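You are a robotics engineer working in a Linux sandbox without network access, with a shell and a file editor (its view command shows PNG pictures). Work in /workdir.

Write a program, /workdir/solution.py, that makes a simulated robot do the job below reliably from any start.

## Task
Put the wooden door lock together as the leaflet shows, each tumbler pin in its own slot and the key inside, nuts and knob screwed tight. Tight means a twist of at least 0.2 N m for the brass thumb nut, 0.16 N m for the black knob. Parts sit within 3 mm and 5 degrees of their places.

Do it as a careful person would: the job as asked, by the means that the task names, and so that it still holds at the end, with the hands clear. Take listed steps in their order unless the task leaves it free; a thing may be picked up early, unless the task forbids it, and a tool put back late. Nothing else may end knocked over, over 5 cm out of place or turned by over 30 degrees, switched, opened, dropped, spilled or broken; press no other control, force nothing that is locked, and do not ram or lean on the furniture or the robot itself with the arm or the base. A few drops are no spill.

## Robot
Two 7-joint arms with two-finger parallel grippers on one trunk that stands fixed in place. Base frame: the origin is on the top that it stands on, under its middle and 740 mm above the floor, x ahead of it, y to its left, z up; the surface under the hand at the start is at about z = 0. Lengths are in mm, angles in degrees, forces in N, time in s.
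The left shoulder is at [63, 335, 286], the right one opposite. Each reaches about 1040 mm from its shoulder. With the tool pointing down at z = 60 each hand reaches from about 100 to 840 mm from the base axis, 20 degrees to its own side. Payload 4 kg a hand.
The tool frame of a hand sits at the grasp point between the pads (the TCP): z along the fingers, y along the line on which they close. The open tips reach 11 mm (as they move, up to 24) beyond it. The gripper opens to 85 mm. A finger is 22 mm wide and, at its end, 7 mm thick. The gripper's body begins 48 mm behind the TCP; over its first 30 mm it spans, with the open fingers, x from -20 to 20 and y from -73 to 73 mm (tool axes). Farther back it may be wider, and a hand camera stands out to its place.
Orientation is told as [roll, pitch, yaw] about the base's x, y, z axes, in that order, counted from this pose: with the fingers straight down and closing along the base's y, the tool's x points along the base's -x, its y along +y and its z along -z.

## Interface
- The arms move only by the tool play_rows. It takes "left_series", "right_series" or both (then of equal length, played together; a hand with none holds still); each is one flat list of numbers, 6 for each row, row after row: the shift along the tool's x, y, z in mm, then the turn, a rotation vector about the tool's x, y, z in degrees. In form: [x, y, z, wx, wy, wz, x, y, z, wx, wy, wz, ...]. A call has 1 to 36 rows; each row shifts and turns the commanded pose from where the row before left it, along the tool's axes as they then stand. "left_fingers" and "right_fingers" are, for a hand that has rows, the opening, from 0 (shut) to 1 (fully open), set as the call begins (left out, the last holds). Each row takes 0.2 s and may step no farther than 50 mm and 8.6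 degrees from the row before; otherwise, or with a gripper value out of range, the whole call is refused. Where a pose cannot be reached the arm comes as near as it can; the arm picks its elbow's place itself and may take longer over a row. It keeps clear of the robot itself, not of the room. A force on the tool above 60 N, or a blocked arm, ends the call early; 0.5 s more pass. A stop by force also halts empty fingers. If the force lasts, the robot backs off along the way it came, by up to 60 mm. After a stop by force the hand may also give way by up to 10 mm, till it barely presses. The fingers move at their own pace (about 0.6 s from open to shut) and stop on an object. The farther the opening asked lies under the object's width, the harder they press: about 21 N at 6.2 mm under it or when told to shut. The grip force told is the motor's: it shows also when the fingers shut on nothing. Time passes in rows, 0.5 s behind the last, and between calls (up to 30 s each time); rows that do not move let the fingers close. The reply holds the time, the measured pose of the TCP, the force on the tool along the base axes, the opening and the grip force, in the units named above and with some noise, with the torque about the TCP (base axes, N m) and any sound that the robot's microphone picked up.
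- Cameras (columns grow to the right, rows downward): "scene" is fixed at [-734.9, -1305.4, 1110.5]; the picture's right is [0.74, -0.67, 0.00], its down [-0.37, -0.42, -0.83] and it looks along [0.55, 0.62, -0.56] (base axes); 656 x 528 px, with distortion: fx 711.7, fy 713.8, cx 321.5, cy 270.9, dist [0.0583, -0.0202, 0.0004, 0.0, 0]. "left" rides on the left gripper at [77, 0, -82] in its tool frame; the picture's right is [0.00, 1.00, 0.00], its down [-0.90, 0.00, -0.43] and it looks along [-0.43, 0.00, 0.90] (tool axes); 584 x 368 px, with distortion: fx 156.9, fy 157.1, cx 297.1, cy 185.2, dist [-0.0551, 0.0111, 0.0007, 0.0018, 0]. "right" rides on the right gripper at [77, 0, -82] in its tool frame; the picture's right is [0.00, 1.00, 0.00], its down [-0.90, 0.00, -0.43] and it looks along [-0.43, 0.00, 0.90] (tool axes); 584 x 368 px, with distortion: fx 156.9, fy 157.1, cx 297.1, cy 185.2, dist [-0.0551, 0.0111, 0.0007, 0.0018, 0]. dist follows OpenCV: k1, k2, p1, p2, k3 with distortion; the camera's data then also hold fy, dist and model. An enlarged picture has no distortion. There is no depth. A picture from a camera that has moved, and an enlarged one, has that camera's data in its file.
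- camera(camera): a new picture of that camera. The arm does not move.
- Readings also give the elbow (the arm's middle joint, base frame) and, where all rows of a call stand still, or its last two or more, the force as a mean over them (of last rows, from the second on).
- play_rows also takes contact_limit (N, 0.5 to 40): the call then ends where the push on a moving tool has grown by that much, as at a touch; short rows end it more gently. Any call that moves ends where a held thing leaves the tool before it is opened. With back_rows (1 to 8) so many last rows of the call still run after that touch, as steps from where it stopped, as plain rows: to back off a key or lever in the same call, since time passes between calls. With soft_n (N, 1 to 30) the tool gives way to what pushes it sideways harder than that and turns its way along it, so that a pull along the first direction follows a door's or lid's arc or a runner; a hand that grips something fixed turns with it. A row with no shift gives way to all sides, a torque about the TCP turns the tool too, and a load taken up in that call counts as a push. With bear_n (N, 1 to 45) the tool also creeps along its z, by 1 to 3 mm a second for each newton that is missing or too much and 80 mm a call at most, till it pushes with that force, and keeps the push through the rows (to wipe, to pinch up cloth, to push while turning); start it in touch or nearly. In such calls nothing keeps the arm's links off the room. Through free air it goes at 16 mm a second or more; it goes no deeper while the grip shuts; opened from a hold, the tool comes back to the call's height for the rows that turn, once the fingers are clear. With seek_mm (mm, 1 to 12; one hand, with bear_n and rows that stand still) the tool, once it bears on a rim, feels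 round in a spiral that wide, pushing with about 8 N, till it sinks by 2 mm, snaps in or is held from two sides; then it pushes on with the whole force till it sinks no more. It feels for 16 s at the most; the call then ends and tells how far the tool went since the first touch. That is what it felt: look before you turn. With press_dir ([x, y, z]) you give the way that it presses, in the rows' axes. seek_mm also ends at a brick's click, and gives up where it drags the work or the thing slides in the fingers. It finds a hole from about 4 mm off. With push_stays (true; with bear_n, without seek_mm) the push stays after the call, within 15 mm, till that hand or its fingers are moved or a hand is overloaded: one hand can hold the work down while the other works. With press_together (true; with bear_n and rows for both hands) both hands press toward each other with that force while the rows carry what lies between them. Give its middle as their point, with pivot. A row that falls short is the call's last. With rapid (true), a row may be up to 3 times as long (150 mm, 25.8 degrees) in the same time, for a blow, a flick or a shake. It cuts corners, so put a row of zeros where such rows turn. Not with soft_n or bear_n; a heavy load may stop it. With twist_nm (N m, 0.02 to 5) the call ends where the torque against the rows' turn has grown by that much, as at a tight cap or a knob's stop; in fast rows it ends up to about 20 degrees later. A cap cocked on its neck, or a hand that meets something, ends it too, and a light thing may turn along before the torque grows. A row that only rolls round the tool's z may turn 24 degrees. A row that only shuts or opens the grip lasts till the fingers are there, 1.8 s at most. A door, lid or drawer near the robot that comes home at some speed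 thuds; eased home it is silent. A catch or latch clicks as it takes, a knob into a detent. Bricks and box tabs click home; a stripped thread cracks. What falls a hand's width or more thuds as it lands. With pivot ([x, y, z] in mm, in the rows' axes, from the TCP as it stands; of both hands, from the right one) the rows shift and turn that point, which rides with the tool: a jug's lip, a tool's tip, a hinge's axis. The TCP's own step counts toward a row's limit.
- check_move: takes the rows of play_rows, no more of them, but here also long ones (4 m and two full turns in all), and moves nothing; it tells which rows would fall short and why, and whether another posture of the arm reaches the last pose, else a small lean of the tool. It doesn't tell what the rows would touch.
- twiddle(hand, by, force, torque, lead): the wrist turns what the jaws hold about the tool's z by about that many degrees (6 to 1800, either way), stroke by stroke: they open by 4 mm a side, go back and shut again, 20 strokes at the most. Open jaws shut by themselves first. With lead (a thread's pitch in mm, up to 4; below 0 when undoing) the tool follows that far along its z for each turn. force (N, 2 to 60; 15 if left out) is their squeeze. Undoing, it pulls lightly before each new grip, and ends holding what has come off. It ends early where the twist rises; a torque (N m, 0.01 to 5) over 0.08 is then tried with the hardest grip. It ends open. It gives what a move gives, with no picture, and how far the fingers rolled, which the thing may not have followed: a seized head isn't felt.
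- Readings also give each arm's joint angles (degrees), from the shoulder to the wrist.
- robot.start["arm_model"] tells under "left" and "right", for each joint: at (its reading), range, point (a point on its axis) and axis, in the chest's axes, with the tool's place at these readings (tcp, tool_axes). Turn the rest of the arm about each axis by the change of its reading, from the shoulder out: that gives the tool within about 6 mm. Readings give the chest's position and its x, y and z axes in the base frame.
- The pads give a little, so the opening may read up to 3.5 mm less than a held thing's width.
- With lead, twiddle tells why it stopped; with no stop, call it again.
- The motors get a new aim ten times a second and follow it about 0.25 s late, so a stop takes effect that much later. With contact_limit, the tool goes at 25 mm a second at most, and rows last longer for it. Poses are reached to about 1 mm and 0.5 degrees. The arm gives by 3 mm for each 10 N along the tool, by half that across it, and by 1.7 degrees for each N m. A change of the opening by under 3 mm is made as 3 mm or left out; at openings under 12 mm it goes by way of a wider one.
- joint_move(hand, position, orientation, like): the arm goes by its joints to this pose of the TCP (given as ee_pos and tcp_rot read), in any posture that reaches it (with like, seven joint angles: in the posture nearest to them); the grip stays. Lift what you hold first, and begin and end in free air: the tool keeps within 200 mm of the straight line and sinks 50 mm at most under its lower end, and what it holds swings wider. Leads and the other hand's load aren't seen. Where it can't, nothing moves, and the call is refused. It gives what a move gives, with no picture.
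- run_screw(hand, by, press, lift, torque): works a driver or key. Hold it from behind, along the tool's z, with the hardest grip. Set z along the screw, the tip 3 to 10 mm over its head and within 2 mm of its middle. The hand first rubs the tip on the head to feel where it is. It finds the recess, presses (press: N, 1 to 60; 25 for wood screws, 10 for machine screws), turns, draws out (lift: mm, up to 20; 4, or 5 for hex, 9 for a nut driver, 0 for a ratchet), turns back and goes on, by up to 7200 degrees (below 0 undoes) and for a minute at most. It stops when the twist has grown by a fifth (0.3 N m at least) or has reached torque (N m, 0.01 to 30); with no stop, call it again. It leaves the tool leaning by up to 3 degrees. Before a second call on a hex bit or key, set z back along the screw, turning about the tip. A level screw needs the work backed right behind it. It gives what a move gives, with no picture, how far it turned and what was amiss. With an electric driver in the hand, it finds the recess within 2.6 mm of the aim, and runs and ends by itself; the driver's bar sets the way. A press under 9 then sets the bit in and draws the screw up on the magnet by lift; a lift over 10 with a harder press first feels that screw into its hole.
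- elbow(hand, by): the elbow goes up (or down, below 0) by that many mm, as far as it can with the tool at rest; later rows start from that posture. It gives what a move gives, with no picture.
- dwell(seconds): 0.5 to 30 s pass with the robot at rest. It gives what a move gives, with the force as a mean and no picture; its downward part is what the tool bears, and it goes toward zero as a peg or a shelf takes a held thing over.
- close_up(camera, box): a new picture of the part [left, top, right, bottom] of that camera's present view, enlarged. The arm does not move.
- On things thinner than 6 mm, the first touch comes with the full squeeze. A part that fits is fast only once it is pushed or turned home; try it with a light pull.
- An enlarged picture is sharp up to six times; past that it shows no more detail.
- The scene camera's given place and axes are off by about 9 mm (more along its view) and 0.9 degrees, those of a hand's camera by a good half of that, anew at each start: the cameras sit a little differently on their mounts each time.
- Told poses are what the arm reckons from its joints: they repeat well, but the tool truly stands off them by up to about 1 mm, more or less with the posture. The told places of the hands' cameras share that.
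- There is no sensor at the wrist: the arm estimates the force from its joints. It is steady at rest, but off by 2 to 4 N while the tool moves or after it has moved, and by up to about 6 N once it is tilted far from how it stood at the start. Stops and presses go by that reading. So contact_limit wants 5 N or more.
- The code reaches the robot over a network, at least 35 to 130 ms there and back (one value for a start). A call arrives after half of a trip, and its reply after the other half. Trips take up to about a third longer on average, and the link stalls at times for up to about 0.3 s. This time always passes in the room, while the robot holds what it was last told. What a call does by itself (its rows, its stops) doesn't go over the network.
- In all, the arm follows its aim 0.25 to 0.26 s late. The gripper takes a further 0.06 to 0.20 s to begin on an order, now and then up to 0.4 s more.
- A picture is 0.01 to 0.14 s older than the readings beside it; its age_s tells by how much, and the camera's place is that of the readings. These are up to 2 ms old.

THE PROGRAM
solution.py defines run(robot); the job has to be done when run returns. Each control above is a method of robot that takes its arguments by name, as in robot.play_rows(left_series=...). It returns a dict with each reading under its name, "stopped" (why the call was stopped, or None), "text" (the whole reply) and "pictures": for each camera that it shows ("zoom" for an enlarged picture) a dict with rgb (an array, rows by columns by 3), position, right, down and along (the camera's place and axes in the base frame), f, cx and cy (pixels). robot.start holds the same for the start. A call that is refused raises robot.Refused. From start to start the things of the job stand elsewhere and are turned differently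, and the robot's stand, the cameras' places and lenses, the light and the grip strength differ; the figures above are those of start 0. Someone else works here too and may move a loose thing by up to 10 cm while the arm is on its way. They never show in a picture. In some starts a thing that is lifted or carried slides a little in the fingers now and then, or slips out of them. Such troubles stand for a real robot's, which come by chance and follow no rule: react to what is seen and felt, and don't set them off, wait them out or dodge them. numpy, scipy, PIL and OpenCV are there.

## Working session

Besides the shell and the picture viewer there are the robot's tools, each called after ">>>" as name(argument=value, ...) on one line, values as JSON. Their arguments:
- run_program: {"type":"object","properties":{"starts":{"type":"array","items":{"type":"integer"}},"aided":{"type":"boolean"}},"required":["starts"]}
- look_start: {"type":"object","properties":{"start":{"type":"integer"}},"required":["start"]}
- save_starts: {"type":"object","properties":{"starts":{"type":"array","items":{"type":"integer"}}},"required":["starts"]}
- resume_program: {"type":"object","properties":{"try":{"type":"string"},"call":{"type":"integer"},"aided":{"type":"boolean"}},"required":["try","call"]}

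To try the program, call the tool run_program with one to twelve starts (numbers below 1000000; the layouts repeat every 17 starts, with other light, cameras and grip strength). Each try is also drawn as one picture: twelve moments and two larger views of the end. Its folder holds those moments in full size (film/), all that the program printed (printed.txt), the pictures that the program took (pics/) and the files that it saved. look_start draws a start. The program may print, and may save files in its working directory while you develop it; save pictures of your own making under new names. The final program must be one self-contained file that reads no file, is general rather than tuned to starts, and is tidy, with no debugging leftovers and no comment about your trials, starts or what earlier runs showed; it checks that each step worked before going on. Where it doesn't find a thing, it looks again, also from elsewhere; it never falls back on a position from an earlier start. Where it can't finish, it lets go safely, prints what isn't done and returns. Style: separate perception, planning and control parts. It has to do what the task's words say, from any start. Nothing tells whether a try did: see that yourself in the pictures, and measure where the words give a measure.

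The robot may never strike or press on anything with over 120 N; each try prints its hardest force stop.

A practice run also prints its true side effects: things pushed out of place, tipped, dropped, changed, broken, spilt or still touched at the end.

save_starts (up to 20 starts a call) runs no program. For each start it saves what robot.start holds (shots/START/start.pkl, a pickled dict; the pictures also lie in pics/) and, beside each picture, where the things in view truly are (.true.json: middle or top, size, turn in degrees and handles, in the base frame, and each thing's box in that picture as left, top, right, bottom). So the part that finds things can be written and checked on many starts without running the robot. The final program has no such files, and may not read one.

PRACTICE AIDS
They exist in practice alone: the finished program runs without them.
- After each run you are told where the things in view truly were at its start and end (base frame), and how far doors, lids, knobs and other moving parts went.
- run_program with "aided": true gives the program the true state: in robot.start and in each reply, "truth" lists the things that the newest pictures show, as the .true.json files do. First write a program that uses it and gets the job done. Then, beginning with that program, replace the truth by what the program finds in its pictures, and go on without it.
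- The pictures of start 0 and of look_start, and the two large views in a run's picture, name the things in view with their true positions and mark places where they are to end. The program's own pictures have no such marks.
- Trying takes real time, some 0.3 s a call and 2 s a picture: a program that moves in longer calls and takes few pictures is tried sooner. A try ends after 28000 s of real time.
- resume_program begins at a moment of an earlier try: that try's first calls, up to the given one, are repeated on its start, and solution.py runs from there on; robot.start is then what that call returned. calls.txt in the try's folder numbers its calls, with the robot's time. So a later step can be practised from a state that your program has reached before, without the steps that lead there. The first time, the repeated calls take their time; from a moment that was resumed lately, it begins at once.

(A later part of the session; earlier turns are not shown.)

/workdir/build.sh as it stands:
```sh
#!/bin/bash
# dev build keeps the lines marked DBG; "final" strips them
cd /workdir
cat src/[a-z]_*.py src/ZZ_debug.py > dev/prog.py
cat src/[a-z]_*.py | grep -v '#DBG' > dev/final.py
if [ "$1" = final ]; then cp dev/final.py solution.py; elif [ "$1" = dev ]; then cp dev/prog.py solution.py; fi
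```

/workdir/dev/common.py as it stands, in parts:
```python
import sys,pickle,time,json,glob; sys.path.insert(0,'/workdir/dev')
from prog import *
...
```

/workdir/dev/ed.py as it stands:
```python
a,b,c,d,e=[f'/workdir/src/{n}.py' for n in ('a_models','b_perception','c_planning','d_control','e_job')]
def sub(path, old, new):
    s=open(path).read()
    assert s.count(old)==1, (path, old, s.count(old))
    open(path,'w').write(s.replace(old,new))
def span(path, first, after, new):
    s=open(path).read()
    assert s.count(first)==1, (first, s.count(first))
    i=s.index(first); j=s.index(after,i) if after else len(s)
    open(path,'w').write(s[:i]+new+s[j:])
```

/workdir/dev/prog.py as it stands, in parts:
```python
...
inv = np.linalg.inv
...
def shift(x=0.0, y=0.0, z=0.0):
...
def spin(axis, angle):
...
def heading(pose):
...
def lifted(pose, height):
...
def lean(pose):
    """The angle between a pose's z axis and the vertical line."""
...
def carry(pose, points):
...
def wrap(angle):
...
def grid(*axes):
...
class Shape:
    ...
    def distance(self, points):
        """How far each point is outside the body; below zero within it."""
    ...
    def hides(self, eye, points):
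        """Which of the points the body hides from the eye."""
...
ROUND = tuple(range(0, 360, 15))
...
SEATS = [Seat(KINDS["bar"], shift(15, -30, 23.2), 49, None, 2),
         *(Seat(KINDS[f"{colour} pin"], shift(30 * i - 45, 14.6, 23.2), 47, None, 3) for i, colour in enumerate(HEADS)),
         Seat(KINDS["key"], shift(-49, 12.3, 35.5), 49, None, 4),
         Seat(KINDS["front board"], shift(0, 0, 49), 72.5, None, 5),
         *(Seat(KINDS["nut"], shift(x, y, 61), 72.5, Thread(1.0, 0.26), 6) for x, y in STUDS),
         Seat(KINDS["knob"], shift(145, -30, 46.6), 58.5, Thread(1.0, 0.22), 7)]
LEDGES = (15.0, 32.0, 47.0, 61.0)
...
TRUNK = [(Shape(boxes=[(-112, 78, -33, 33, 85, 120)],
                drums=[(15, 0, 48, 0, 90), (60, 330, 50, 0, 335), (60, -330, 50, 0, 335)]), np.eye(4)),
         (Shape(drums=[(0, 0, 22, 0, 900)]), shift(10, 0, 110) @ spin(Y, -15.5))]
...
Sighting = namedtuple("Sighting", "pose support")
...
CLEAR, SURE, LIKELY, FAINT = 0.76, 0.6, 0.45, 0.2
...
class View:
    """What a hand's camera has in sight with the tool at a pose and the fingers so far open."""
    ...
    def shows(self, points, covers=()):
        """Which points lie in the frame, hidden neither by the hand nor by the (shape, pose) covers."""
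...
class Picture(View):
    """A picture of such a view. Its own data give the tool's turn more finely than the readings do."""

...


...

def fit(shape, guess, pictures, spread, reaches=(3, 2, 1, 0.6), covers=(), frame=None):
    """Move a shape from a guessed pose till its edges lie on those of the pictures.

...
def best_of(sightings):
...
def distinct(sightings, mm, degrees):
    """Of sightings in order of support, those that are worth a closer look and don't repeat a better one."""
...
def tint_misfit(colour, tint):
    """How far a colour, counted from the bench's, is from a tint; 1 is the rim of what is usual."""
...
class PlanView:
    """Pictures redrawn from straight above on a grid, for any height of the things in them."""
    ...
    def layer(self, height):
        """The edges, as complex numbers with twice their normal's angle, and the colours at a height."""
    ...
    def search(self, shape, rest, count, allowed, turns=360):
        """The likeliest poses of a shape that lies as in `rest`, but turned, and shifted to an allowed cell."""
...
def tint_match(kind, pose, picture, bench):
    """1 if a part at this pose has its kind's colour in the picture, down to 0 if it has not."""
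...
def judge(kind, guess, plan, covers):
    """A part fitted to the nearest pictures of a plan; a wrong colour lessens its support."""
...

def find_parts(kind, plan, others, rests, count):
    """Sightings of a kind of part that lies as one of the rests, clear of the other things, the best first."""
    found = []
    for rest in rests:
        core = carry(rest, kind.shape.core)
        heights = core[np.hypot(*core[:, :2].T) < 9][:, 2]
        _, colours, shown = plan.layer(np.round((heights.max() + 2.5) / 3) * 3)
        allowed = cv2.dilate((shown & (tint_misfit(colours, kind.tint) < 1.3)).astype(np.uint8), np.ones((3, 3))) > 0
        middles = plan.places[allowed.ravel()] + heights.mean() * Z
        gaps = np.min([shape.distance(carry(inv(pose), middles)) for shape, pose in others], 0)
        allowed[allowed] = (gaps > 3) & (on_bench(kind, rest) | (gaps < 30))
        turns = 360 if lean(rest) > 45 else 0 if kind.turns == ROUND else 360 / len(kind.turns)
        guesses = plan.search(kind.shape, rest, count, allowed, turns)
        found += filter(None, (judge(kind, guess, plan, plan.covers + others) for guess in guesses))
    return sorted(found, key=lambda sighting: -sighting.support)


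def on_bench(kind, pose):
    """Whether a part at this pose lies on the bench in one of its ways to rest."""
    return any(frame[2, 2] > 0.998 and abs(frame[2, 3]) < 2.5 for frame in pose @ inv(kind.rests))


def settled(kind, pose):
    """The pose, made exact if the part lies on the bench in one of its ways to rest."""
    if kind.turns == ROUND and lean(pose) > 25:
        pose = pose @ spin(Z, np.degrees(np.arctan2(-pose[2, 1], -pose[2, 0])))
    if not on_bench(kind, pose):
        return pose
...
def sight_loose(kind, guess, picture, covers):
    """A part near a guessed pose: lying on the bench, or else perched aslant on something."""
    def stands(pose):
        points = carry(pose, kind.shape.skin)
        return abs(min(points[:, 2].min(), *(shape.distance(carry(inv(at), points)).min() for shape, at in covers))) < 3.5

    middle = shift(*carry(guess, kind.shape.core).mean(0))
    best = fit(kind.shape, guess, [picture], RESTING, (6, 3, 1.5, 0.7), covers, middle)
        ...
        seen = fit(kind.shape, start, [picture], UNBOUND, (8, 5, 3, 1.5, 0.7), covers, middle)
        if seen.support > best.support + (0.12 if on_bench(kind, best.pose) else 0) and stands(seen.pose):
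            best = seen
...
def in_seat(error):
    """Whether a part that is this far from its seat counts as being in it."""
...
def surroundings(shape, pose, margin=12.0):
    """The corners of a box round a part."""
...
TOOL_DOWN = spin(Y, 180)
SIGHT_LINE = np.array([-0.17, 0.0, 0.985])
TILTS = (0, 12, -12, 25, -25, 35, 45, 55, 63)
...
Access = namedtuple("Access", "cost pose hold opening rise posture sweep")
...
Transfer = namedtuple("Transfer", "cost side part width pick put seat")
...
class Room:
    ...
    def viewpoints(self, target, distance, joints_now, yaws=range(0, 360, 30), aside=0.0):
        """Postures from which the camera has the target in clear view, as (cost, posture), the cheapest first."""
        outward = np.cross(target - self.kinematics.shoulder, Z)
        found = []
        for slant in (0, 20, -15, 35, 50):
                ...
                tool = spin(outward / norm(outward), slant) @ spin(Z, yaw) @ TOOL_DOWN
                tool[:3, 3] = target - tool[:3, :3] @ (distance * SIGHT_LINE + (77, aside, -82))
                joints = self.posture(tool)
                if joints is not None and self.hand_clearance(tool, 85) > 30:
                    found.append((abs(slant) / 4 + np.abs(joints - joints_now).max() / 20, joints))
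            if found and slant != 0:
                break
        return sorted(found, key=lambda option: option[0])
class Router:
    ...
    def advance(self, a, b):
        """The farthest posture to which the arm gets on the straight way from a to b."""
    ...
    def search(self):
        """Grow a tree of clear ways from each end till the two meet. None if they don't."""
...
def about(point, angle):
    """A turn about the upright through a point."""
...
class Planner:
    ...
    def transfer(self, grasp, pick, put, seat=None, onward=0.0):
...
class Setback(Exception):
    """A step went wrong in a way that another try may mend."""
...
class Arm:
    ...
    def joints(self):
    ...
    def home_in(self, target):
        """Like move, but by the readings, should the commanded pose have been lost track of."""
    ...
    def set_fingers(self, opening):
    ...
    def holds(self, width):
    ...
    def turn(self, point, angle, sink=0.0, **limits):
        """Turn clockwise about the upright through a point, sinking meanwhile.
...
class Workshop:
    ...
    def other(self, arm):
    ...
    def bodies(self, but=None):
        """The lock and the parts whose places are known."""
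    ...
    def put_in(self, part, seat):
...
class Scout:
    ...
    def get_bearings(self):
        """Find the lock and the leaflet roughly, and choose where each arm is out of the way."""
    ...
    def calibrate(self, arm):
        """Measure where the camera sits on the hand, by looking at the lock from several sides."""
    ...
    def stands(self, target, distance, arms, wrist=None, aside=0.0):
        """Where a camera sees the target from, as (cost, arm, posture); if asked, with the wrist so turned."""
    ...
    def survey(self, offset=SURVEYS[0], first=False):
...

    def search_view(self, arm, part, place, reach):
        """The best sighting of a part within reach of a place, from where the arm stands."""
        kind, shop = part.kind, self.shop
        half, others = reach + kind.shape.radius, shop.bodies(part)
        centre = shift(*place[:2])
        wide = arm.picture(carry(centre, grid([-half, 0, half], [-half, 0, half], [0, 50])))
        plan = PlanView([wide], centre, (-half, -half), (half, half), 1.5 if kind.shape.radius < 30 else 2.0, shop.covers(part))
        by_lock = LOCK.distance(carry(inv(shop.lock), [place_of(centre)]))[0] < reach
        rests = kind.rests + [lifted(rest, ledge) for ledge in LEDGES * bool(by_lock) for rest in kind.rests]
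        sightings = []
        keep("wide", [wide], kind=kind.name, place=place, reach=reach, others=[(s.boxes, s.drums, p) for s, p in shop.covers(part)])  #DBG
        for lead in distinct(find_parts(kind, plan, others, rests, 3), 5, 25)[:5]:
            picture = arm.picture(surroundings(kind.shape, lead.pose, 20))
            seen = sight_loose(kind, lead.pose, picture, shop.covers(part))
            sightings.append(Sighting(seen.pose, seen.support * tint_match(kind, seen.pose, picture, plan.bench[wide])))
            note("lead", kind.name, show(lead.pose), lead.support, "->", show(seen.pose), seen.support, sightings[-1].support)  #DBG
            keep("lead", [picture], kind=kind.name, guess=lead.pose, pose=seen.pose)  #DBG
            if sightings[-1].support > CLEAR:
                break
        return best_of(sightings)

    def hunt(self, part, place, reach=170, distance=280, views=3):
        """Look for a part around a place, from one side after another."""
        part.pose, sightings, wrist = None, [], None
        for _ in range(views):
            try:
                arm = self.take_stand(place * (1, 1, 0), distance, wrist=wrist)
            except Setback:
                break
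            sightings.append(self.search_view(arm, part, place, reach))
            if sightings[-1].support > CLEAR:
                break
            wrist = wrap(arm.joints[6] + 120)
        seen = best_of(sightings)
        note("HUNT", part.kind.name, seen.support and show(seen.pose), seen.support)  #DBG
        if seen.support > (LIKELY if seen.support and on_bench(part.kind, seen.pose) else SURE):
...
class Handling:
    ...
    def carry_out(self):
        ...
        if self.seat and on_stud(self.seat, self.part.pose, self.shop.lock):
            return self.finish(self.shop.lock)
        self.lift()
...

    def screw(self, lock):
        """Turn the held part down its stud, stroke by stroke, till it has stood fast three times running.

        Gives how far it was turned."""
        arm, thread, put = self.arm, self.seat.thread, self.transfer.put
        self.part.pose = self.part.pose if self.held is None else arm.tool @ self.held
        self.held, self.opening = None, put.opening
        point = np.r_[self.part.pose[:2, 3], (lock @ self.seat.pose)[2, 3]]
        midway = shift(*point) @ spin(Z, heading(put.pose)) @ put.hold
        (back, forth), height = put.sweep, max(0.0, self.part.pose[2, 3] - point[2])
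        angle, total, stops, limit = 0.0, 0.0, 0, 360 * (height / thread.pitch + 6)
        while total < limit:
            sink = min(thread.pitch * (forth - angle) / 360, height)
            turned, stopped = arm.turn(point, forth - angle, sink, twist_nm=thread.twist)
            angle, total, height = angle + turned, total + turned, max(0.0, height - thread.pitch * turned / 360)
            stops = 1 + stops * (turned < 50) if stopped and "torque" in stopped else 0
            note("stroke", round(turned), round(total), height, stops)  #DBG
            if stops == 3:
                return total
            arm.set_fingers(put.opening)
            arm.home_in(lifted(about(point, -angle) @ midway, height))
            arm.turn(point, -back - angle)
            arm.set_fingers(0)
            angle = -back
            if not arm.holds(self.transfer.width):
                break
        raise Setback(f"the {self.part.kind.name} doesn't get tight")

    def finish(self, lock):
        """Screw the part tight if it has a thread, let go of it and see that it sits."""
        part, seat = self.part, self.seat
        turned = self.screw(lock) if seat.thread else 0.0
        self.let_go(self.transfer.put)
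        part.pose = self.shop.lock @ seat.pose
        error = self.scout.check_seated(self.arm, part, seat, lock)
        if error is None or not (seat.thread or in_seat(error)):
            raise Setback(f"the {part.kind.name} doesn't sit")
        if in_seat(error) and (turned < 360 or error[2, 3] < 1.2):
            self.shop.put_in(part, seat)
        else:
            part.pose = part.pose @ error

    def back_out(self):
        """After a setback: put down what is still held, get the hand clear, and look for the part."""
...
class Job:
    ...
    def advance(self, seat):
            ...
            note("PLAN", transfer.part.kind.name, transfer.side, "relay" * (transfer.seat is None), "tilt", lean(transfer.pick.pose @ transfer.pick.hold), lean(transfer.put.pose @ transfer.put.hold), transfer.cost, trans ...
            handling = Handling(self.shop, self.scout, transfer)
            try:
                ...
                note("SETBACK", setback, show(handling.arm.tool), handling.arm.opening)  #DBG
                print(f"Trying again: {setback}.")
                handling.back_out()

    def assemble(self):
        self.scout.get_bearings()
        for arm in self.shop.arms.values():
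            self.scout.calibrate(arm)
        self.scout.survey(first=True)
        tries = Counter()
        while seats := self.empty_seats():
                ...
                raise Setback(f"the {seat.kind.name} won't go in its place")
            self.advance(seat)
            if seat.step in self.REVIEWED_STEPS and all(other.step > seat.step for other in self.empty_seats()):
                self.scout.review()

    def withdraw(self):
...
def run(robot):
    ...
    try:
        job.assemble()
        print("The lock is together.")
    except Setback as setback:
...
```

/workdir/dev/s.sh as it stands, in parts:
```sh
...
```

```bash
cd /workdir; python - <<'EOF'
import sys; sys.path.insert(0,'/workdir/dev')
from ed import *
span(e,'    def screw(self, lock):','    def back_out(self):','''    def screw(self, lock):
        """Turn the held part down its stud, stroke by stroke, till it has stood fast three times running.

        A last stroke goes on to half as much twist again, or till the fingers slip."""
        arm, thread, put = self.arm, self.seat.thread, self.transfer.put
        self.part.pose = self.part.pose if self.held is None else arm.tool @ self.held
        self.held, self.opening = None, put.opening
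        point = np.r_[self.part.pose[:2, 3], (lock @ self.seat.pose)[2, 3]]
        midway = shift(*point) @ spin(Z, heading(put.pose)) @ put.hold
        (back, forth), height = put.sweep, self.part.pose[2, 3] - point[2]
        angle, stops = 0.0, 0
        while stops < 3 and height > -3 * thread.pitch:
            sink = np.clip(height, 0, thread.pitch * (forth - angle) / 360)
            turned, stopped = arm.turn(point, forth - angle, sink, twist_nm=thread.twist)
            angle, height = angle + turned, height - thread.pitch * max(turned, 20) / 360
            stops = 1 + stops * (turned < 50) if stopped and "torque" in stopped else 0
            note("stroke", round(turned), 0, height, stops)  #DBG
            arm.set_fingers(put.opening)
            arm.home_in(lifted(about(point, -angle) @ midway, max(height, 0)))
            arm.turn(point, -back - angle)
            angle = -back
            arm.set_fingers(0)
            if not arm.holds(self.transfer.width):
                raise Setback(f"the {self.part.kind.name} is off its stud")
        last = arm.turn(point, back + min(forth, 24), twist_nm=1.5 * thread.twist)
        note("stroke", round(last[0]), 0, height, 9 * bool(last[1]))  #DBG

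    def finish(self, lock, again=False):
        """Screw the part tight if it has a thread, let go of it and see that it sits.

        A screwed part that seems to stand a little high is left to be turned again, but only once."""
        part, seat = self.part, self.seat
        if seat.thread:
            self.screw(lock)
        self.let_go(self.transfer.put)
        part.pose = self.shop.lock @ seat.pose
        error = self.scout.check_seated(self.arm, part, seat, lock)
        if error is None or not (seat.thread or in_seat(error)):
            raise Setback(f"the {part.kind.name} doesn't sit")
        if in_seat(error) and (again or not seat.thread or error[2, 3] < 1.2):
            self.shop.put_in(part, seat)
        else:
            part.pose = lifted(part.pose, error[2, 3])

''')
sub(e,'return self.finish(self.shop.lock)','return self.finish(self.shop.lock, again=True)')
sub(e,'''        last = arm.turn(point, back + min(forth, 24), twist_nm=1.5 * thread.twist)
        note("stroke", round(last[0]), 0, height, 9 * bool(last[1]))  #DBG
''','''        arm.turn(point, back + min(forth, 24), twist_nm=1.5 * thread.twist)
        note("stroke", round(back + heading(midway @ inv(arm.tool))), 0, height, 9)  #DBG
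''')
span(b,'def find_parts(kind, plan','def on_bench(','''def find_parts(kind, plan, others, rests, count):
    """Sightings of a kind of part that lies as one of the rests, clear of the other things, the best first."""
    found = []
    for rest in rests:
        core, bottom = carry(rest, kind.shape.core), carry(rest, kind.shape.skin)[:, 2].min()
        heights = core[np.hypot(*core[:, :2].T) < 9][:, 2]
        _, colours, shown = plan.layer(np.round((heights.max() + 2.5) / 3) * 3)
        allowed = cv2.dilate((shown & (tint_misfit(colours, kind.tint) < 1.3)).astype(np.uint8), np.ones((3, 3))) > 0
        places = plan.places[allowed.ravel()]
        gaps = np.array([shape.distance(carry(inv(pose), places + heights.mean() * Z)) for shape, pose in others])
        bearing = [carry(pose, shape.corners)[:, 2].max() > bottom - 5 for shape, pose in others]
        allowed[allowed] = (gaps.min(0) > 3) & ((bottom < 1) | (gaps[bearing].min(0, initial=np.inf) < 25))
        turns = 360 if lean(rest) > 45 else 0 if kind.turns == ROUND else 360 / len(kind.turns)
        for guess in plan.search(kind.shape, rest, count, allowed, turns):
            seen = judge(kind, guess, plan, plan.covers + others)
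            if seen and is_borne(kind, seen.pose, others, 7.0):
                found.append(Sighting(seen.pose, seen.support * (1.0 if bottom < 1 else 0.8)))
    return sorted(found, key=lambda sighting: -sighting.support)


def is_borne(kind, pose, things, slack=3.5):
    """Whether a part at this pose touches the bench or one of the things, and isn't sunk into them."""
    points = carry(pose, kind.shape.skin)
    return abs(min(points[:, 2].min(), *(shape.distance(carry(inv(at), points)).min() for shape, at in things))) < slack


''')
sub(b,'''    def stands(pose):
        points = carry(pose, kind.shape.skin)
        return abs(min(points[:, 2].min(), *(shape.distance(carry(inv(at), points)).min() for shape, at in covers))) < 3.5

''','')
sub(b,'and stands(seen.pose):','and is_borne(kind, seen.pose, covers):')
span(e,'    def search_view(self','    def hunt(self','''    def search_view(self, arm, part, place, reach):
        """The best sighting of a part within reach of a place, from where the arm stands."""
        kind, covers, centre = part.kind, self.shop.covers(part), shift(*place[:2])
        half, view = reach + kind.shape.radius, View(arm.camera, arm.tool, arm.opening)
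        count = int(np.ceil(half / max(110, 2 * kind.shape.radius)))
        steps = (2 * np.arange(count) + 1 - count) * half / count
        tile = grid([-1, 0, 1], [-1, 0, 1], [0, 0.3]) * (half / count + 10)
        tiles = [carry(centre, tile + offset) for offset in grid(steps, steps, [0])]
        pictures = [arm.picture(tile[view.shows(tile)]) for tile in tiles if view.shows(tile).sum() > 5]
        plan = PlanView(pictures, centre, (-half, -half), (half, half), 1.5 if kind.shape.radius < 30 else 2.0, covers)
        rests = kind.rests + [lifted(rest, ledge) for ledge in LEDGES for rest in kind.rests]
        sightings = []
        keep("wide", pictures, kind=kind.name, place=place, reach=reach, others=[(s.boxes, s.drums, p) for s, p in covers])  #DBG
        for lead in distinct(find_parts(kind, plan, self.shop.bodies(part), rests, 4), 5, 25)[:6]:
            picture = arm.picture(surroundings(kind.shape, lead.pose, 20))
            seen, bench = sight_loose(kind, lead.pose, picture, covers), np.median(list(plan.bench.values()), 0)
            sightings.append(Sighting(seen.pose, seen.support * tint_match(kind, seen.pose, picture, bench)))
            note("lead", kind.name, show(lead.pose), lead.support, "->", show(seen.pose), seen.support, sightings[-1].support)  #DBG
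            keep("lead", [picture], kind=kind.name, guess=lead.pose, pose=seen.pose)  #DBG
            if sightings[-1].support > CLEAR:
                break
        return best_of(sightings)

''')
span(e,'        part.pose, sightings, wrist = None, [], None','        seen = best_of(sightings)\n        note("HUNT"','''        part.pose, sightings, wrist = None, [], None
        for _ in range(views):
            with contextlib.suppress(Setback):
                arm = self.take_stand(place * (1, 1, 0), distance, wrist=wrist)
                sightings.append(self.search_view(arm, part, place, reach))
                wrist = arm.joints[6]
            if best_of(sightings).support > CLEAR:
                break
            wrist = wrap((wrist or 0) + 120)
''')
sub(c,'''                    found.append((abs(slant) / 4 + np.abs(joints - joints_now).max() / 20, joints))
            if found and slant != 0:
                break''','''                    eye = carry(tool, CAMERA_PLACE)
                    hidden = np.any([shape.hides(carry(inv(pose), eye), carry(inv(pose), patch))
                                     for shape, pose in self.things + TRUNK if shape.radius > 200], 0).mean()
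                    found.append((abs(slant) / 4 + np.abs(joints - joints_now).max() / 20 + 30 * hidden, joints))
            if slant != 0 and any(cost < 12 for cost, _ in found):
                break''')
sub(c,'''        outward = np.cross(target - self.kinematics.shoulder, Z)
        found = []''','''        outward = np.cross(target - self.kinematics.shoulder, Z)
        found, patch = [], target + grid([-30, 0, 30], [-30, 0, 30], [10])''')
sub(c,'(distance * SIGHT_LINE + (77, aside, -82))','(distance * SIGHT_LINE + CAMERA_PLACE + aside * Y)')
sub(c,'SIGHT_LINE = ','CAMERA_PLACE = np.array([77.0, 0.0, -82.0])\nSIGHT_LINE = ')
sub(e,'''            self.advance(seat)
            if seat.step in self.REVIEWED_STEPS and all(other.step > seat.step for other in self.empty_seats()):
                self.scout.review()
''','''            save_state(self.shop)  #DBG
            try:
                self.advance(seat)
                if seat.step in self.REVIEWED_STEPS and all(other.step > seat.step for other in self.empty_seats()):
                    self.scout.review()
            except Setback as setback:
                note("SETBACK outer", setback)  #DBG
                print(f"Trying again: {setback}.")
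''')
sub(e,'''    def assemble(self):
        self.scout.get_bearings()
        for arm in self.shop.arms.values():
            self.scout.calibrate(arm)
        self.scout.survey(first=True)
        tries''','''    def prepare(self):
        self.scout.get_bearings()
        for arm in self.shop.arms.values():
            self.scout.calibrate(arm)
        self.scout.survey(first=True)

    def assemble(self):
        tries''')
sub(e,'''        job.assemble()
''','''        job.prepare()
        job.assemble()
''')
sub(e,'''                print(f"Trying again: {setback}.")
                handling.back_out()''','''                print(f"Trying again: {setback}.")
                save_state(self.shop, handling)  #DBG
                handling.back_out()''')
EOF
cat >> src/ZZ_debug.py <<'EOF'

def save_state(shop, handling=None):
    os.makedirs("st", exist_ok=True)
    start = {k: v for k, v in shop.link.robot.start.items() if k != "pictures"}
    start["pictures"] = {s: dict(shop.link.robot.start["pictures"][s], rgb=np.zeros((368, 584, 0), np.uint8)) for s in shop.arms}
    d = dict(start=start, readings={k: v for k, v in shop.link.readings.items() if k != "pictures"}, lock=shop.lock, leaflet=shop.leaflet, bench=shop.bench, parks={a.side: j for a, j in shop.parks.items()},
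             mounts={s: a.camera.mount for s, a in shop.arms.items()}, aims={s: a.aim for s, a in shop.arms.items()},
             parts=[(p.pose, next((i for i, s in enumerate(SEATS) if s is p.seat), None)) for p in shop.parts], calls=_CALLS[0])
    if handling:
        T = handling.transfer
        d["handling"] = (T.side, shop.parts.index(T.part), T.width, tuple(T.pick), tuple(T.put), next((i for i, s in enumerate(SEATS) if s is T.seat), None), handling.held, handling.opening)
    pickle.dump(d, open(f"st/{_CALLS[0]:04d}{'h' if handling else ''}.pkl", "wb"))

def load_state(robot, d):
    class Proxy:
        start = d["start"]
        def __getattr__(self, name): return getattr(robot, name)
    job = Job(Proxy()); shop = job.shop
    shop.link.readings.update(d["readings"]); _CALLS[0] = d["calls"]
    shop.lock, shop.leaflet, shop.bench = d["lock"], d["leaflet"], d["bench"]
    for s, a in shop.arms.items():
        shop.parks[a], a.camera.mount, a.aim = d["parks"][s], d["mounts"][s], d["aims"][s]
    for p, (pose, i) in zip(shop.parts, d["parts"]):
        p.pose, p.seat = pose, None if i is None else SEATS[i]
    handling = None
    if "handling" in d:
        side, k, width, pick, put, i, held, opening = d["handling"]
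        handling = Handling(shop, job.scout, Transfer(0, side, shop.parts[k], width, Access(*pick), Access(*put), None if i is None else SEATS[i]))
        handling.held, handling.opening = held, opening
    return job, handling
EOF
cat > dev/mkresume.py <<'EOF'
# usage: mkresume.py RUN STATE [file with extra code that may use job, shop, scout, handling]
import sys,base64,subprocess,textwrap
subprocess.run('/workdir/build.sh')
blob=base64.b64encode(open(f'/workdir/runs/{sys.argv[1]}/st/{sys.argv[2]}.pkl','rb').read()).decode()
body=open(sys.argv[3]).read() if len(sys.argv)>3 else 'if handling: handling.back_out()\njob.assemble()\njob.withdraw()\n'
open('/workdir/solution.py','w').write(open('/workdir/dev/prog.py').read()+f'''

def run(robot):
    import base64
    job, handling = load_state(robot, pickle.loads(base64.b64decode("{blob}")))
    shop, scout = job.shop, job.scout
'''+textwrap.indent(body,'    '))
EOF
cat > dev/names.py <<'EOF'
import ast,builtins,sys
src=open(sys.argv[1] if len(sys.argv)>1 else '/workdir/dev/prog.py').read(); t=ast.parse(src)
defined=set(dir(builtins)); top=set()
for n in ast.walk(t):
    if isinstance(n,(ast.FunctionDef,ast.ClassDef)): defined.add(n.name); top.add(n.name)
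    if isinstance(n,ast.Name) and isinstance(n.ctx,ast.Store): defined.add(n.id); top.add(n.id)
    if isinstance(n,ast.arg): defined.add(n.arg)
    if isinstance(n,(ast.Import,ast.ImportFrom)): x={(a.asname or a.name).split('.')[0] for a in n.names}; defined|=x; top|=x
    if isinstance(n,ast.ExceptHandler) and n.name: defined.add(n.name)
used={n.id for n in ast.walk(t) if isinstance(n,ast.Name) and isinstance(n.ctx,ast.Load)}|{n.attr for n in ast.walk(t) if isinstance(n,ast.Attribute)}
print('undefined',{n.id for n in ast.walk(t) if isinstance(n,ast.Name) and n.id not in defined},'unused',top-used)
EOF
./build.sh dev; python dev/names.py dev/final.py; python dev/names.py | cut -c1-60
```

```text
undefined set() unused {'run', '_'}
undefined set() unused {'run', '__getattr__', 'time', '_', '
```

>>> run_program(starts=[35,36,38,44,40,50])

```text
start 35: the program ran to its end; ended at 1399 s after 795 calls; force stops 0; side effects: none; picture: runs/021_start35/film.png
truly, at the start (base frame, mm): notched sliding bar middle [162.0, 78.0, 18.0], turned 94.0 degrees; red tumbler pin middle [263.0, 105.0, 12.0], turned -95.0 degrees; cream tumbler pin middle [80.0, -24.0, 12.0], turned -169.0 degrees; black tumbler pin middle [444.0, 145.0, 12.0], turned 14.0 degrees; yellow tumbler pin middle [249.0, 154.0, 12.0], turned -114.0 degrees; toothed wooden key middle [359.0, 53.0, 6.0], turned -90.0 degrees; lock front board middle [933.0, -73.0, 15.0], turned 115.0 degrees; brass thumb nut middle [677.0, 152.0, 7.0], turned -80.0 degrees; brass thumb nut middle [527.0, 135.0, 7.0], turned -27.0 degrees; brass thumb nut middle [728.0, -200.0, 7.0], turned -138.0 degrees; brass thumb nut middle [782.0, -106.0, 7.0], turned 98.0 degrees; black knob middle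 [72.0, 122.0, 16.0], turned -59.0 degrees; lock leaflet middle [481.0, 313.0, 133.0], turned 1.0 degrees
truly, at the end (base frame, mm): notched sliding bar middle [605.0, -35.0, 42.0], turned 0.0 degrees; red tumbler pin middle [545.0, 10.0, 36.0], turned 0.0 degrees; black tumbler pin middle [605.0, 9.0, 36.0], turned 0.0 degrees; yellow tumbler pin middle [635.0, 9.0, 36.0], turned 0.0 degrees; toothed wooden key middle [541.0, 7.0, 42.0], turned 0.0 degrees; lock front board middle [591.0, -5.0, 64.0], turned -180.0 degrees; brass thumb nut middle [678.0, 54.0, 69.0], turned -117.0 degrees; brass thumb nut middle [502.0, 54.0, 69.0], turned -30.0 degrees; brass thumb nut middle [678.0, -64.0, 69.0], turned -147.0 degrees; brass thumb nut middle [502.0, -64.0, 69.0], turned 95.0 degrees; black knob middle [735.0, -35.0, 64.0], turned -115.0 degrees; lock leaflet middle [481.0, 313.0, 133.0], turned 1.0 degrees
Trying again: the fingers didn't close on the front board.
The lock is together.

start 36: the program ran to its end; ended at 1223 s after 718 calls; force stops 0; side effects: none; picture: runs/021_start36/film.png
truly, at the start (base frame, mm): notched sliding bar middle [314.0, 310.0, 18.0], turned 9.0 degrees; red tumbler pin middle [149.0, 159.0, 12.0], turned -31.0 degrees; cream tumbler pin middle [620.0, 153.0, 12.0], turned -77.0 degrees; black tumbler pin middle [488.0, 154.0, 12.0], turned 78.0 degrees; yellow tumbler pin middle [490.0, 404.0, 12.0], turned 32.0 degrees; toothed wooden key middle [274.0, 70.0, 6.0], turned -4.0 degrees; lock front board middle [336.0, -428.0, 15.0], turned -82.0 degrees; brass thumb nut middle [470.0, 41.0, 7.0], turned -116.0 degrees; brass thumb nut middle [520.0, -258.0, 7.0], turned -102.0 degrees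; brass thumb nut middle [492.0, -34.0, 7.0], turned 32.0 degrees; brass thumb nut middle [557.0, -438.0, 7.0], turned 117.0 degrees; black knob middle [420.0, 209.0, 16.0], turned 146.0 degrees; lock leaflet middle [659.0, -113.0, 133.0], turned -90.0 degrees
truly, at the end (base frame, mm): notched sliding bar middle [315.0, -154.0, 42.0], turned -90.0 degrees; cream tumbler pin middle [360.0, -125.0, 36.0], turned -90.0 degrees; black tumbler pin middle [359.0, -155.0, 36.0], turned -90.0 degrees; yellow tumbler pin middle [359.0, -185.0, 36.0], turned -91.0 degrees; toothed wooden key middle [358.0, -92.0, 42.0], turned -90.0 degrees; lock front board middle [345.0, -140.0, 64.0], turned 90.0 degrees; brass thumb nut middle [404.0, -52.0, 69.0], turned -139.0 degrees; brass thumb nut middle [286.0, -52.0, 69.0], turned -132.0 degrees; brass thumb nut middle [286.0, -228.0, 69.0], turned -26.0 degrees; brass thumb nut middle [404.0, -228.0, 69.0], turned 128.0 degrees; black knob middle [315.0, -284.0, 64.0], turned 87.0 degrees
The lock is together.

start 38: the program ran to its end; ended at 1325 s after 721 calls; force stops 0; side effects: none; picture: runs/021_start38/film.png
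truly, at the start (base frame, mm): notched sliding bar middle [166.0, 153.0, 18.0], turned 77.0 degrees; red tumbler pin middle [-10.0, -91.0, 12.0], turned 52.0 degrees; cream tumbler pin middle [-108.0, -76.0, 12.0], turned -16.0 degrees; black tumbler pin middle [308.0, 168.0, 12.0], turned 101.0 degrees; yellow tumbler pin middle [247.0, -208.0, 12.0], turned 42.0 degrees; toothed wooden key middle [269.0, -26.0, 6.0], turned 92.0 degrees; lock front board middle [800.0, -50.0, 15.0], turned -125.0 degrees; brass thumb nut middle [449.0, 138.0, 7.0], turned 86.0 degrees; brass thumb nut middle [346.0, 112.0, 7.0], turned 141.0 degrees; brass thumb nut middle [790.0, 133.0, 7.0], turned 99.0 degrees; brass thumb nut middle [508.0, 165.0, 7.0], turned 54.0 degrees; black knob middle [134.0, -112.0, 16.0], turned -133.0 degrees; lock leaflet middle [478.0, 331.0, 133.0], turned 0.0 degrees
truly, at the end (base frame, mm): notched sliding bar middle [506.0, -35.0, 42.0], turned 0.0 degrees; black tumbler pin middle [505.0, 9.0, 36.0], turned 0.0 degrees; yellow tumbler pin middle [535.0, 9.0, 36.0], turned 0.0 degrees; toothed wooden key middle [441.0, 7.0, 42.0], turned 0.0 degrees; lock front board middle [489.0, -6.0, 64.0], turned 180.0 degrees; brass thumb nut middle [402.0, 54.0, 69.0], turned 59.0 degrees; brass thumb nut middle [578.0, 54.0, 69.0], turned 143.0 degrees; brass thumb nut middle [402.0, -64.0, 69.0], turned 53.0 degrees; brass thumb nut middle [578.0, -64.0, 69.0], turned 23.0 degrees; black knob middle [636.0, -35.0, 64.0], turned -87.0 degrees; lock leaflet middle [478.0, 331.0, 133.0], turned 0.0 degrees
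Trying again: the left arm was stopped: stopped (left hand): the held thing left the tool; the commanded pose is now the measured one.
The lock is together.

start 44: the program ran to its end; ended at 1850 s after 1003 calls; force stops 0; side effects: none; picture: runs/021_start44/film.png
truly, at the start (base frame, mm): notched sliding bar middle [484.0, 288.0, 18.0], turned -5.0 degrees; red tumbler pin middle [155.0, 214.0, 12.0], turned 167.0 degrees; cream tumbler pin middle [518.0, 450.0, 12.0], turned 124.0 degrees; black tumbler pin middle [192.0, 333.0, 12.0], turned -108.0 degrees; yellow tumbler pin middle [336.0, 410.0, 12.0], turned -156.0 degrees; toothed wooden key middle [302.0, 97.0, 6.0], turned 16.0 degrees; lock front board middle [237.0, -427.0, 15.0], turned -103.0 degrees; brass thumb nut middle [498.0, -124.0, 7.0], turned 142.0 degrees; brass thumb nut middle [507.0, -279.0, 7.0], turned 156.0 degrees; brass thumb nut middle [428.0, -457.0, 7.0], turned -42.0 degrees; brass thumb nut middle [642.0, -410.0, 7.0], turned -123.0 degrees; black knob middle [482.0, 51.0, 16.0], turned 31.0 degrees; lock leaflet middle [654.0, -131.0, 133.0], turned -86.0 degrees
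truly, at the end (base frame, mm): notched sliding bar middle [315.0, -155.0, 42.0], turned -90.0 degrees; cream tumbler pin middle [360.0, -125.0, 36.0], turned -89.0 degrees; yellow tumbler pin middle [361.0, -185.0, 36.0], turned -89.0 degrees; toothed wooden key middle [357.0, -92.0, 42.0], turned -90.0 degrees; lock front board middle [344.0, -140.0, 64.0], turned -90.0 degrees; brass thumb nut middle [404.0, -52.0, 69.0], turned 135.0 degrees; brass thumb nut middle [286.0, -228.0, 69.0], turned 171.0 degrees; brass thumb nut middle [286.0, -52.0, 69.0], turned 140.0 degrees; brass thumb nut middle [404.0, -228.0, 69.0], turned -27.0 degrees; black knob middle [315.0, -285.0, 64.0], turned 2.0 degrees
Trying again: the right arm was stopped: stopped (right hand): the held thing left the tool; the commanded pose is now the measured one.
The lock is together.

start 40: the program ran to its end; ended at 1509 s after 793 calls; force stops 0; side effects: none; picture: runs/021_start40/film.png
truly, at the start (base frame, mm): notched sliding bar middle [122.0, -57.0, 18.0], turned 81.0 degrees; red tumbler pin middle [283.0, -210.0, 12.0], turned -94.0 degrees; cream tumbler pin middle [302.0, -44.0, 12.0], turned 32.0 degrees; black tumbler pin middle [281.0, 116.0, 12.0], turned -79.0 degrees; yellow tumbler pin middle [215.0, 85.0, 12.0], turned -179.0 degrees; toothed wooden key middle [393.0, -12.0, 6.0], turned 102.0 degrees; lock front board middle [918.0, -53.0, 15.0], turned -75.0 degrees; brass thumb nut middle [769.0, 312.0, 7.0], turned -39.0 degrees; brass thumb nut middle [527.0, 144.0, 7.0], turned -3.0 degrees; brass thumb nut middle [737.0, 174.0, 7.0], turned -134.0 degrees; brass thumb nut middle [615.0, 147.0, 7.0], turned -123.0 degrees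; black knob middle [158.0, 190.0, 16.0], turned 147.0 degrees; lock leaflet middle [481.0, 308.0, 133.0], turned 1.0 degrees
truly, at the end (base frame, mm): notched sliding bar middle [606.0, -35.0, 42.0], turned 0.0 degrees; red tumbler pin middle [545.0, 10.0, 36.0], turned 0.0 degrees; cream tumbler pin middle [575.0, 10.0, 36.0], turned 0.0 degrees; black tumbler pin middle [605.0, 9.0, 36.0], turned 0.0 degrees; yellow tumbler pin middle [635.0, 9.0, 36.0], turned 0.0 degrees; toothed wooden key middle [541.0, 7.0, 42.0], turned 0.0 degrees; lock front board middle [591.0, -5.0, 64.0], turned 0.0 degrees; brass thumb nut middle [502.0, -64.0, 68.0], turned -106.0 degrees; brass thumb nut middle [502.0, 54.0, 69.0], turned -20.0 degrees; brass thumb nut middle [678.0, 54.0, 68.0], turned -172.0 degrees; brass thumb nut middle [678.0, -64.0, 69.0], turned -151.0 degrees; black knob middle [736.0, -36.0, 64.0], turned 108.0 degrees; lock leaflet middle [472.0, 309.0, 133.0], turned 1.0 degrees
Trying again: the front board can't be made out in the hand.
The lock is together.

start 50: the program ran to its end; ended at 1601 s after 921 calls; force stops 0; side effects: none; picture: runs/021_start50/film.png
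truly, at the start (base frame, mm): notched sliding bar middle [428.0, 344.0, 18.0], turned -14.0 degrees; red tumbler pin middle [388.0, 188.0, 12.0], turned 132.0 degrees; cream tumbler pin middle [273.0, 191.0, 12.0], turned -88.0 degrees; black tumbler pin middle [189.0, 354.0, 12.0], turned -143.0 degrees; yellow tumbler pin middle [204.0, 120.0, 12.0], turned -14.0 degrees; toothed wooden key middle [364.0, 57.0, 6.0], turned -1.0 degrees; lock front board middle [222.0, -434.0, 15.0], turned 73.0 degrees; brass thumb nut middle [546.0, -389.0, 7.0], turned -87.0 degrees; brass thumb nut middle [486.0, -149.0, 7.0], turned -160.0 degrees; brass thumb nut middle [473.0, -232.0, 7.0], turned 10.0 degrees; brass thumb nut middle [443.0, -280.0, 7.0], turned 180.0 degrees; black knob middle [472.0, 129.0, 16.0], turned -54.0 degrees; lock leaflet middle [631.0, -89.0, 133.0], turned -91.0 degrees
truly, at the end (base frame, mm): notched sliding bar middle [265.0, -155.0, 42.0], turned -90.0 degrees; red tumbler pin middle [310.0, -95.0, 36.0], turned -89.0 degrees; cream tumbler pin middle [310.0, -125.0, 36.0], turned -89.0 degrees; black tumbler pin middle [311.0, -155.0, 36.0], turned -89.0 degrees; yellow tumbler pin middle [311.0, -185.0, 36.0], turned -89.0 degrees; toothed wooden key middle [308.0, -91.0, 42.0], turned -90.0 degrees; lock front board middle [295.0, -141.0, 64.0], turned 90.0 degrees; brass thumb nut middle [236.0, -52.0, 69.0], turned -42.0 degrees; brass thumb nut middle [236.0, -228.0, 69.0], turned 157.0 degrees; brass thumb nut middle [354.0, -52.0, 69.0], turned 35.0 degrees; brass thumb nut middle [354.0, -228.0, 69.0], turned 154.0 degrees; black knob middle [265.0, -285.0, 64.0], turned -98.0 degrees; louvre slat middle [270.0, -760.0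, 30.0], turned 76.0 degrees; cover bead middle [295.0, -631.0, 6.0], turned 0.0 degrees; louvre slat middle [270.0, -790.0, 30.0], turned 76.0 degrees; cover bead middle [295.0, -695.0, 6.0], turned 0.0 degrees
Trying again: the black pin has been moved.
Trying again: the left arm was stopped: stopped in row 4 (left hand): the arm was blocked; the commanded pose is now the measured one.
Trying again: the left arm was stopped: stopped in row 4 (left hand): the arm was blocked; the commanded pose is now the measured one.
Trying again: the left arm was stopped: stopped in row 4 (left hand): the arm was blocked; the commanded pose is now the measured one.
Trying again: the knob has been moved.
Trying again: the left arm was stopped: stopped in row 4 (left hand): the arm was blocked; the commanded pose is now the measured one.
Trying again: the left arm was stopped: stopped in row 4 (left hand): the arm was blocked; the commanded pose is now the measured one.
Trying again: the knob has been moved.
Trying again: the left arm was stopped: stopped in row 4 (left hand): the arm was blocked; the commanded pose is now the measured one.
Trying again: the left arm was stopped: stopped in row 4 (left hand): the arm was blocked; the commanded pose is now the measured one.
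The lock is together.
```

```bash
cd /workdir; dev/s.sh 021 150 | sed 's/the commanded pose is now the measured one//; s/the left arm was stopped: //;s/the right arm was stopped: //'
```

```text
== 021_start35 t= 1395.0 #793 k | The lock is together.
  325.8 #216 SETBACK the fingers didn't close on the front board [922.30 -66.10 44.60 | 135.29 -51.63 71.29] 28.0
  333.7 #225 HUNT front board [934.98 -77.37 -0.57 | -0.34 -0.42 136.97] 0.85
  350.0 #235   REFUSED [ 14.4  55.4 -12.2  43.3 -42.4  38.6  65.2] [  51.96   14.03    0.05  110.79  107.66   72.11 -149.61] it found no way there; no
== 021_start36 t= 1218.4 #717 k | The lock is together.
== 021_start38 t= 1321.2 #718 k | The lock is together.
  163.9 #76   REFUSED [ 54.   40.7   2.7  84.3 -20.9  78.6 161.6] [  55.62   69.37    0.01   44.22   30.18  112.94 -145.73] it found no way there; not
  163.9 #76   REFUSED [ 54.   40.7   2.7  84.3 -20.9  78.6 161.6] [  55.62   69.37    0.01   44.22   30.18  112.94 -145.73] it found no way there; not
  227.6 #105 SETBACK stopped (left hand): the held thing left the tool;  [463.10 -
  233.2 #118 HUNT cream pin [444.54 -174.29 0.16 | -0.31 0.35 91.88] 0.99
== 021_start40 t= 1505.1 #790 k | The lock is together.
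  362.3 #233 SETBACK the front board can't be made out in the hand [884.70 -36.30 105.80 | 128.46 -61.07 66.91] 26.4
  414.2 #261 HUNT front board [917.54 -54.39 0.45 | -0.08 0.11 125.96] 0.79
  439.6 #271   REFUSED [ 10.8  53.9  -7.8  42.6 -54.7  52.7  82.6] [  51.83   13.87    0.    111.18  108.56   72.33 -150.53] it found no way there; no
  441.4 #272   REFUSED [ 10.7  43.1  -8.1  42.6 -54.6  63.6  82.5] [  51.83   26.02    0.    111.18  108.56   60.17 -150.53] it found no way there; no
  905.3 #494   seek stopped in row 2 (left hand): it sank and bears again, or is held from two sides;  [-0.5
 1106.8 #583   seek None [-0.88 0.59 -5.73 | 0.00 0.00 0.00] [-2.4, 1.6, 8.6] ["left joints allow a turn about the tool's z of: [200.0, -210.0]", 'the
== 021_start44 t= 1845.1 #1002  | The lock is together.
  121.3 #45 HUNT black pin 0.0 0.0
  136.2 #56 HUNT black pin [141.11 -475.08 21.14 | 22.66 175.17 22.84] 0.26
  302.7 #156 HUNT black pin [143.56 -468.27 21.15 | 164.44 -15.90 -2.07] 0.25
  313.0 #165 HUNT black pin [291.03 -296.54 13.93 | 22.77 15.72 89.29] 0.41
  411.8 #213 HUNT black pin [296.06 -324.28 18.19 | -30.00 53.00 70.17] 0.48
  502.4 #235 HUNT black pin [554.63 -173.37 21.11 | 164.93 8.81 1.14] 0.22
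  512.8 #244 HUNT black pin [239.77 3.13 20.33 | 1.78 102.87 1.17] 0.37
  527.1 #249 HUNT black pin 0.0 0.0
  543.5 #255 HUNT black pin [244.41 -45.93 21.10 | 0.48 -178.45 -23.27] 0.19
  645.8 #302 HUNT black pin [240.84 -3.26 25.01 | 25.32 89.19 21.43] 0.38
  728.9 #324 HUNT black pin [192.36 330.42 -1.49 | 0.31 0.20 -108.35] 0.88
 1102.4 #584 SETBACK stopped (right hand): the held thing left the tool;  [419.10
 1108.1 #594 HUNT nut [428.84 -464.37 -0.50 | 0.00 0.02 0.00] 0.78
 1709.1 #932   seek stopped in row 2 (left hand): it sank and bears again, or is held from two sides;  [2.48
== 021_start50 t= 1596.5 #918 k | The lock is together.
  218.1 #119 SETBACK the black pin has been moved [209.50 327.10 41.80 | -64.38 -132.30 -20.36] 34.3
  228.4 #129 HUNT black pin [151.53 292.31 -0.38 | 0.02 0.08 -151.08] 0.78
  399.6 #250   REFUSED [-73.7  -5.1   5.7  95.1   0.4  90.  -45.2] [ 13.33  32.2   -0.01 107.9    0.01  39.91   1.82] it found no way there; nothing m
  549.5 #337   REFUSED [ 74.7  32.6  45.5 111.4 -30.9  49.1   8.6] [-80.   -5.    0.   95.    0.   90.    8.6] it found no way there; nothing moved
  585.3 #358   seek stopped in row 2 (left hand): it sank and bears again, or is held from two sides;  [-0.2
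 1081.3 #645   seek stopped in row 2 (left hand): it sank and bears again, or is held from two sides;  [0.59
 1235.9 #732 SETBACK stopped in row 4 (left hand): the arm was blocked;  [263.20 -
 1244.9 #744 HUNT knob [263.17 -281.86 45.11 | 1.14 0.88 -1.50] 0.96
 1279.5 #752 SETBACK stopped in row 4 (left hand): the arm was blocked;  [262.70 -
 1286.5 #763 HUNT knob [265.30 -281.89 45.43 | 0.24 -0.78 0.72] 0.98
 1312.0 #771 SETBACK stopped in row 4 (left hand): the arm was blocked;  [262.70 -
 1319.1 #782 HUNT knob [264.24 -281.92 45.69 | 0.94 -1.05 1.58] 0.94
 1349.5 #788 SETBACK the knob has been moved [263.40 -281.60 83.60 | -142.70 107.16 -0.44] 48.0
 1354.2 #797 HUNT knob [263.85 -282.23 46.03 | 0.73 0.52 2.17] 0.93
 1386.6 #805 SETBACK stopped in row 4 (left hand): the arm was blocked;  [263.20 -
 1394.0 #816 HUNT knob [263.60 -282.56 45.92 | 0.71 0.41 -0.77] 0.96
 1425.0 #824 SETBACK stopped in row 4 (left hand): the arm was blocked;  [263.00 -
 1432.2 #835 HUNT knob [264.40 -282.19 46.14 | 0.84 0.11 -2.26] 0.95
 1459.8 #841 SETBACK the knob has been moved [264.10 -282.80 84.30 | 142.80 -108.66 6.35] 38.5
 1465.2 #850 HUNT knob [263.80 -282.26 45.73 | 0.82 0.83 4.58] 0.95
 1497.3 #858 SETBACK stopped in row 4 (left hand): the arm was blocked;  [263.40 -
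 1504.8 #869 HUNT knob [264.86 -282.29 46.26 | 0.87 -0.97 -0.09] 0.93
 1536.5 #877 SETBACK stopped in row 4 (left hand): the arm was blocked;  [263.60 -
 1546.3 #890 HUNT knob [264.70 -286.25 45.75 | 0.48 0.59 0.18] 0.94
```

```bash
cd /workdir; awk '$1>1195 && $1<1285' runs/021_start50/log.txt | grep -v "kept\|lead" | sed 's/the commanded pose is now the measured one//; s/the commanded pose now lies on the row.s line, as far along as the tool got//' | cut -c1-170; awk '$1>1546' runs/021_start50/log.txt | grep -v "kept\|lead" | cut -c1-120 | tail -14
```

```text
 1200.0 #703   play left stopped in row 11 (left hand): the torque grew by the amount asked;  [0.3, -1.8, 0.5] [0.15, 0.04, -0.15] 27.5
 1200.0 #703 stroke 207 0 0.73 1
 1207.8 #708   play left stopped in row 2 (left hand): the torque grew by the amount asked;  [1.0, -1.1, 0.1] [0.04, 0.0, -0.19] 27.5
 1207.8 #708 stroke 11 0 0.68 2
 1212.3 #713   play left stopped in row 2 (left hand): the torque grew by the amount asked;  [0.9, 0.1, -0.4] [-0.11, -0.04, -0.13] 27.5
 1212.3 #713 stroke 5 0 0.62 3
 1219.4 #718   play left None [-0.6, -0.6, 0.5] [0.0, 0.03, 0.15] 27.9
 1219.4 #718 stroke 144 0 0.62 9
 1223.8 #723 CHECK knob [-1.72 -0.59 1.83 | 0.03 -0.09 0.00] 0.9
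 1223.8 #723 PLAN knob left  tilt 0.0 0.0 34.49 38.0 38.0 [120, 120]
 1229.1 #727 resting knob [-2.38 -1.48 -2.40 | -0.25 -0.19 0.07] 0.92
 1232.5 #730 below knob [0.64 0.30 1.97 | 0.46 -0.03 0.06] 0.89
 1234.0 #731 gripped 27.9 24.6
 1235.9 #732   play left stopped in row 4 (left hand): the arm was blocked;  [-0.3, -1.6, -0.9] [-0.15, 0.05, -0.04] 27.9
 1235.9 #732 SETBACK the left arm was stopped: stopped in row 4 (left hand): the arm was blocked;  [263.20 -278.90 87.30 | -142.55 108.97 2.69] 27.9
 1238.5 #734   play left stopped in row 4 (left hand): the arm was blocked;  [-0.7, -0.3, -5.0] [0.04, -0.04, -0.06] 26.8
 1239.7 #735   play left stopped in row 3 (left hand): the force on the tool changed by as much as was asked;  [-0.1, -1.5, 1.3] [-0.09, -0.03, -0.11] 26.8
 1244.9 #744 HUNT knob [263.17 -281.86 45.11 | 1.14 0.88 -1.50] 0.96
 1244.9 #744 PLAN knob left  tilt 1.44 0.0 17.13 48.0 38.0 [120, 120]
 1272.2 #747 resting knob [0.55 0.15 1.38 | -1.46 -0.56 0.10] 0.91
 1275.6 #750 below knob [0.40 -0.83 1.37 | -0.46 -0.50 0.93] 0.87
 1277.6 #751 gripped 27.9 24.8
 1279.5 #752   play left stopped in row 4 (left hand): the arm was blocked;  [-0.3, -1.7, -1.6] [0.02, 0.09, -0.1] 27.9
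 1279.5 #752 SETBACK the left arm was stopped: stopped in row 4 (left hand): the arm was blocked;  [262.70 -275.60 95.30 | -140.89 110.85 2.92] 27.9
 1281.5 #754   play left stopped in row 4 (left hand): the held thing left the tool;  [1.0, -0.7, 0.4] [0.07, 0.21, -0.07] 0.0
 1546.3 #890 HUNT knob [264.70 -286.25 45.75 | 0.48 0.59 0.18] 0.94
 1546.3 #890 PLAN knob left  tilt 0.0 0.0 33.69 38.0 38.0 [120, 120]
 1569.8 #893 resting knob [-0.14 0.74 0.27 | -0.08 0.02 3.53] 0.9
 1573.4 #896 below knob [0.50 -0.96 1.81 | -0.61 -0.75 0.10] 0.87
 1574.9 #897 gripped 27.9 24.5
 1575.8 #898   play left stopped in row 2 (left hand): the torque grew by the amount asked; the commanded pose is now th
 1575.8 #898 stroke 4 0 -0.62 1
 1582.3 #903   play left stopped in row 1 (left hand): the torque grew by the amount asked; the commanded pose is now th
 1582.3 #903 stroke 2 0 -0.67 2
 1587.0 #908   play left stopped in row 2 (left hand): the torque grew by the amount asked; the commanded pose is now th
 1587.0 #908 stroke 5 0 -0.73 3
 1592.1 #913   play left stopped in row 2 (left hand): the torque grew by the amount asked; the commanded pose is now th
 1592.1 #913 stroke 19 0 -0.73 9
 1596.5 #918 CHECK knob [0.94 -0.83 0.85 | 0.05 0.03 0.00] 0.91
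```

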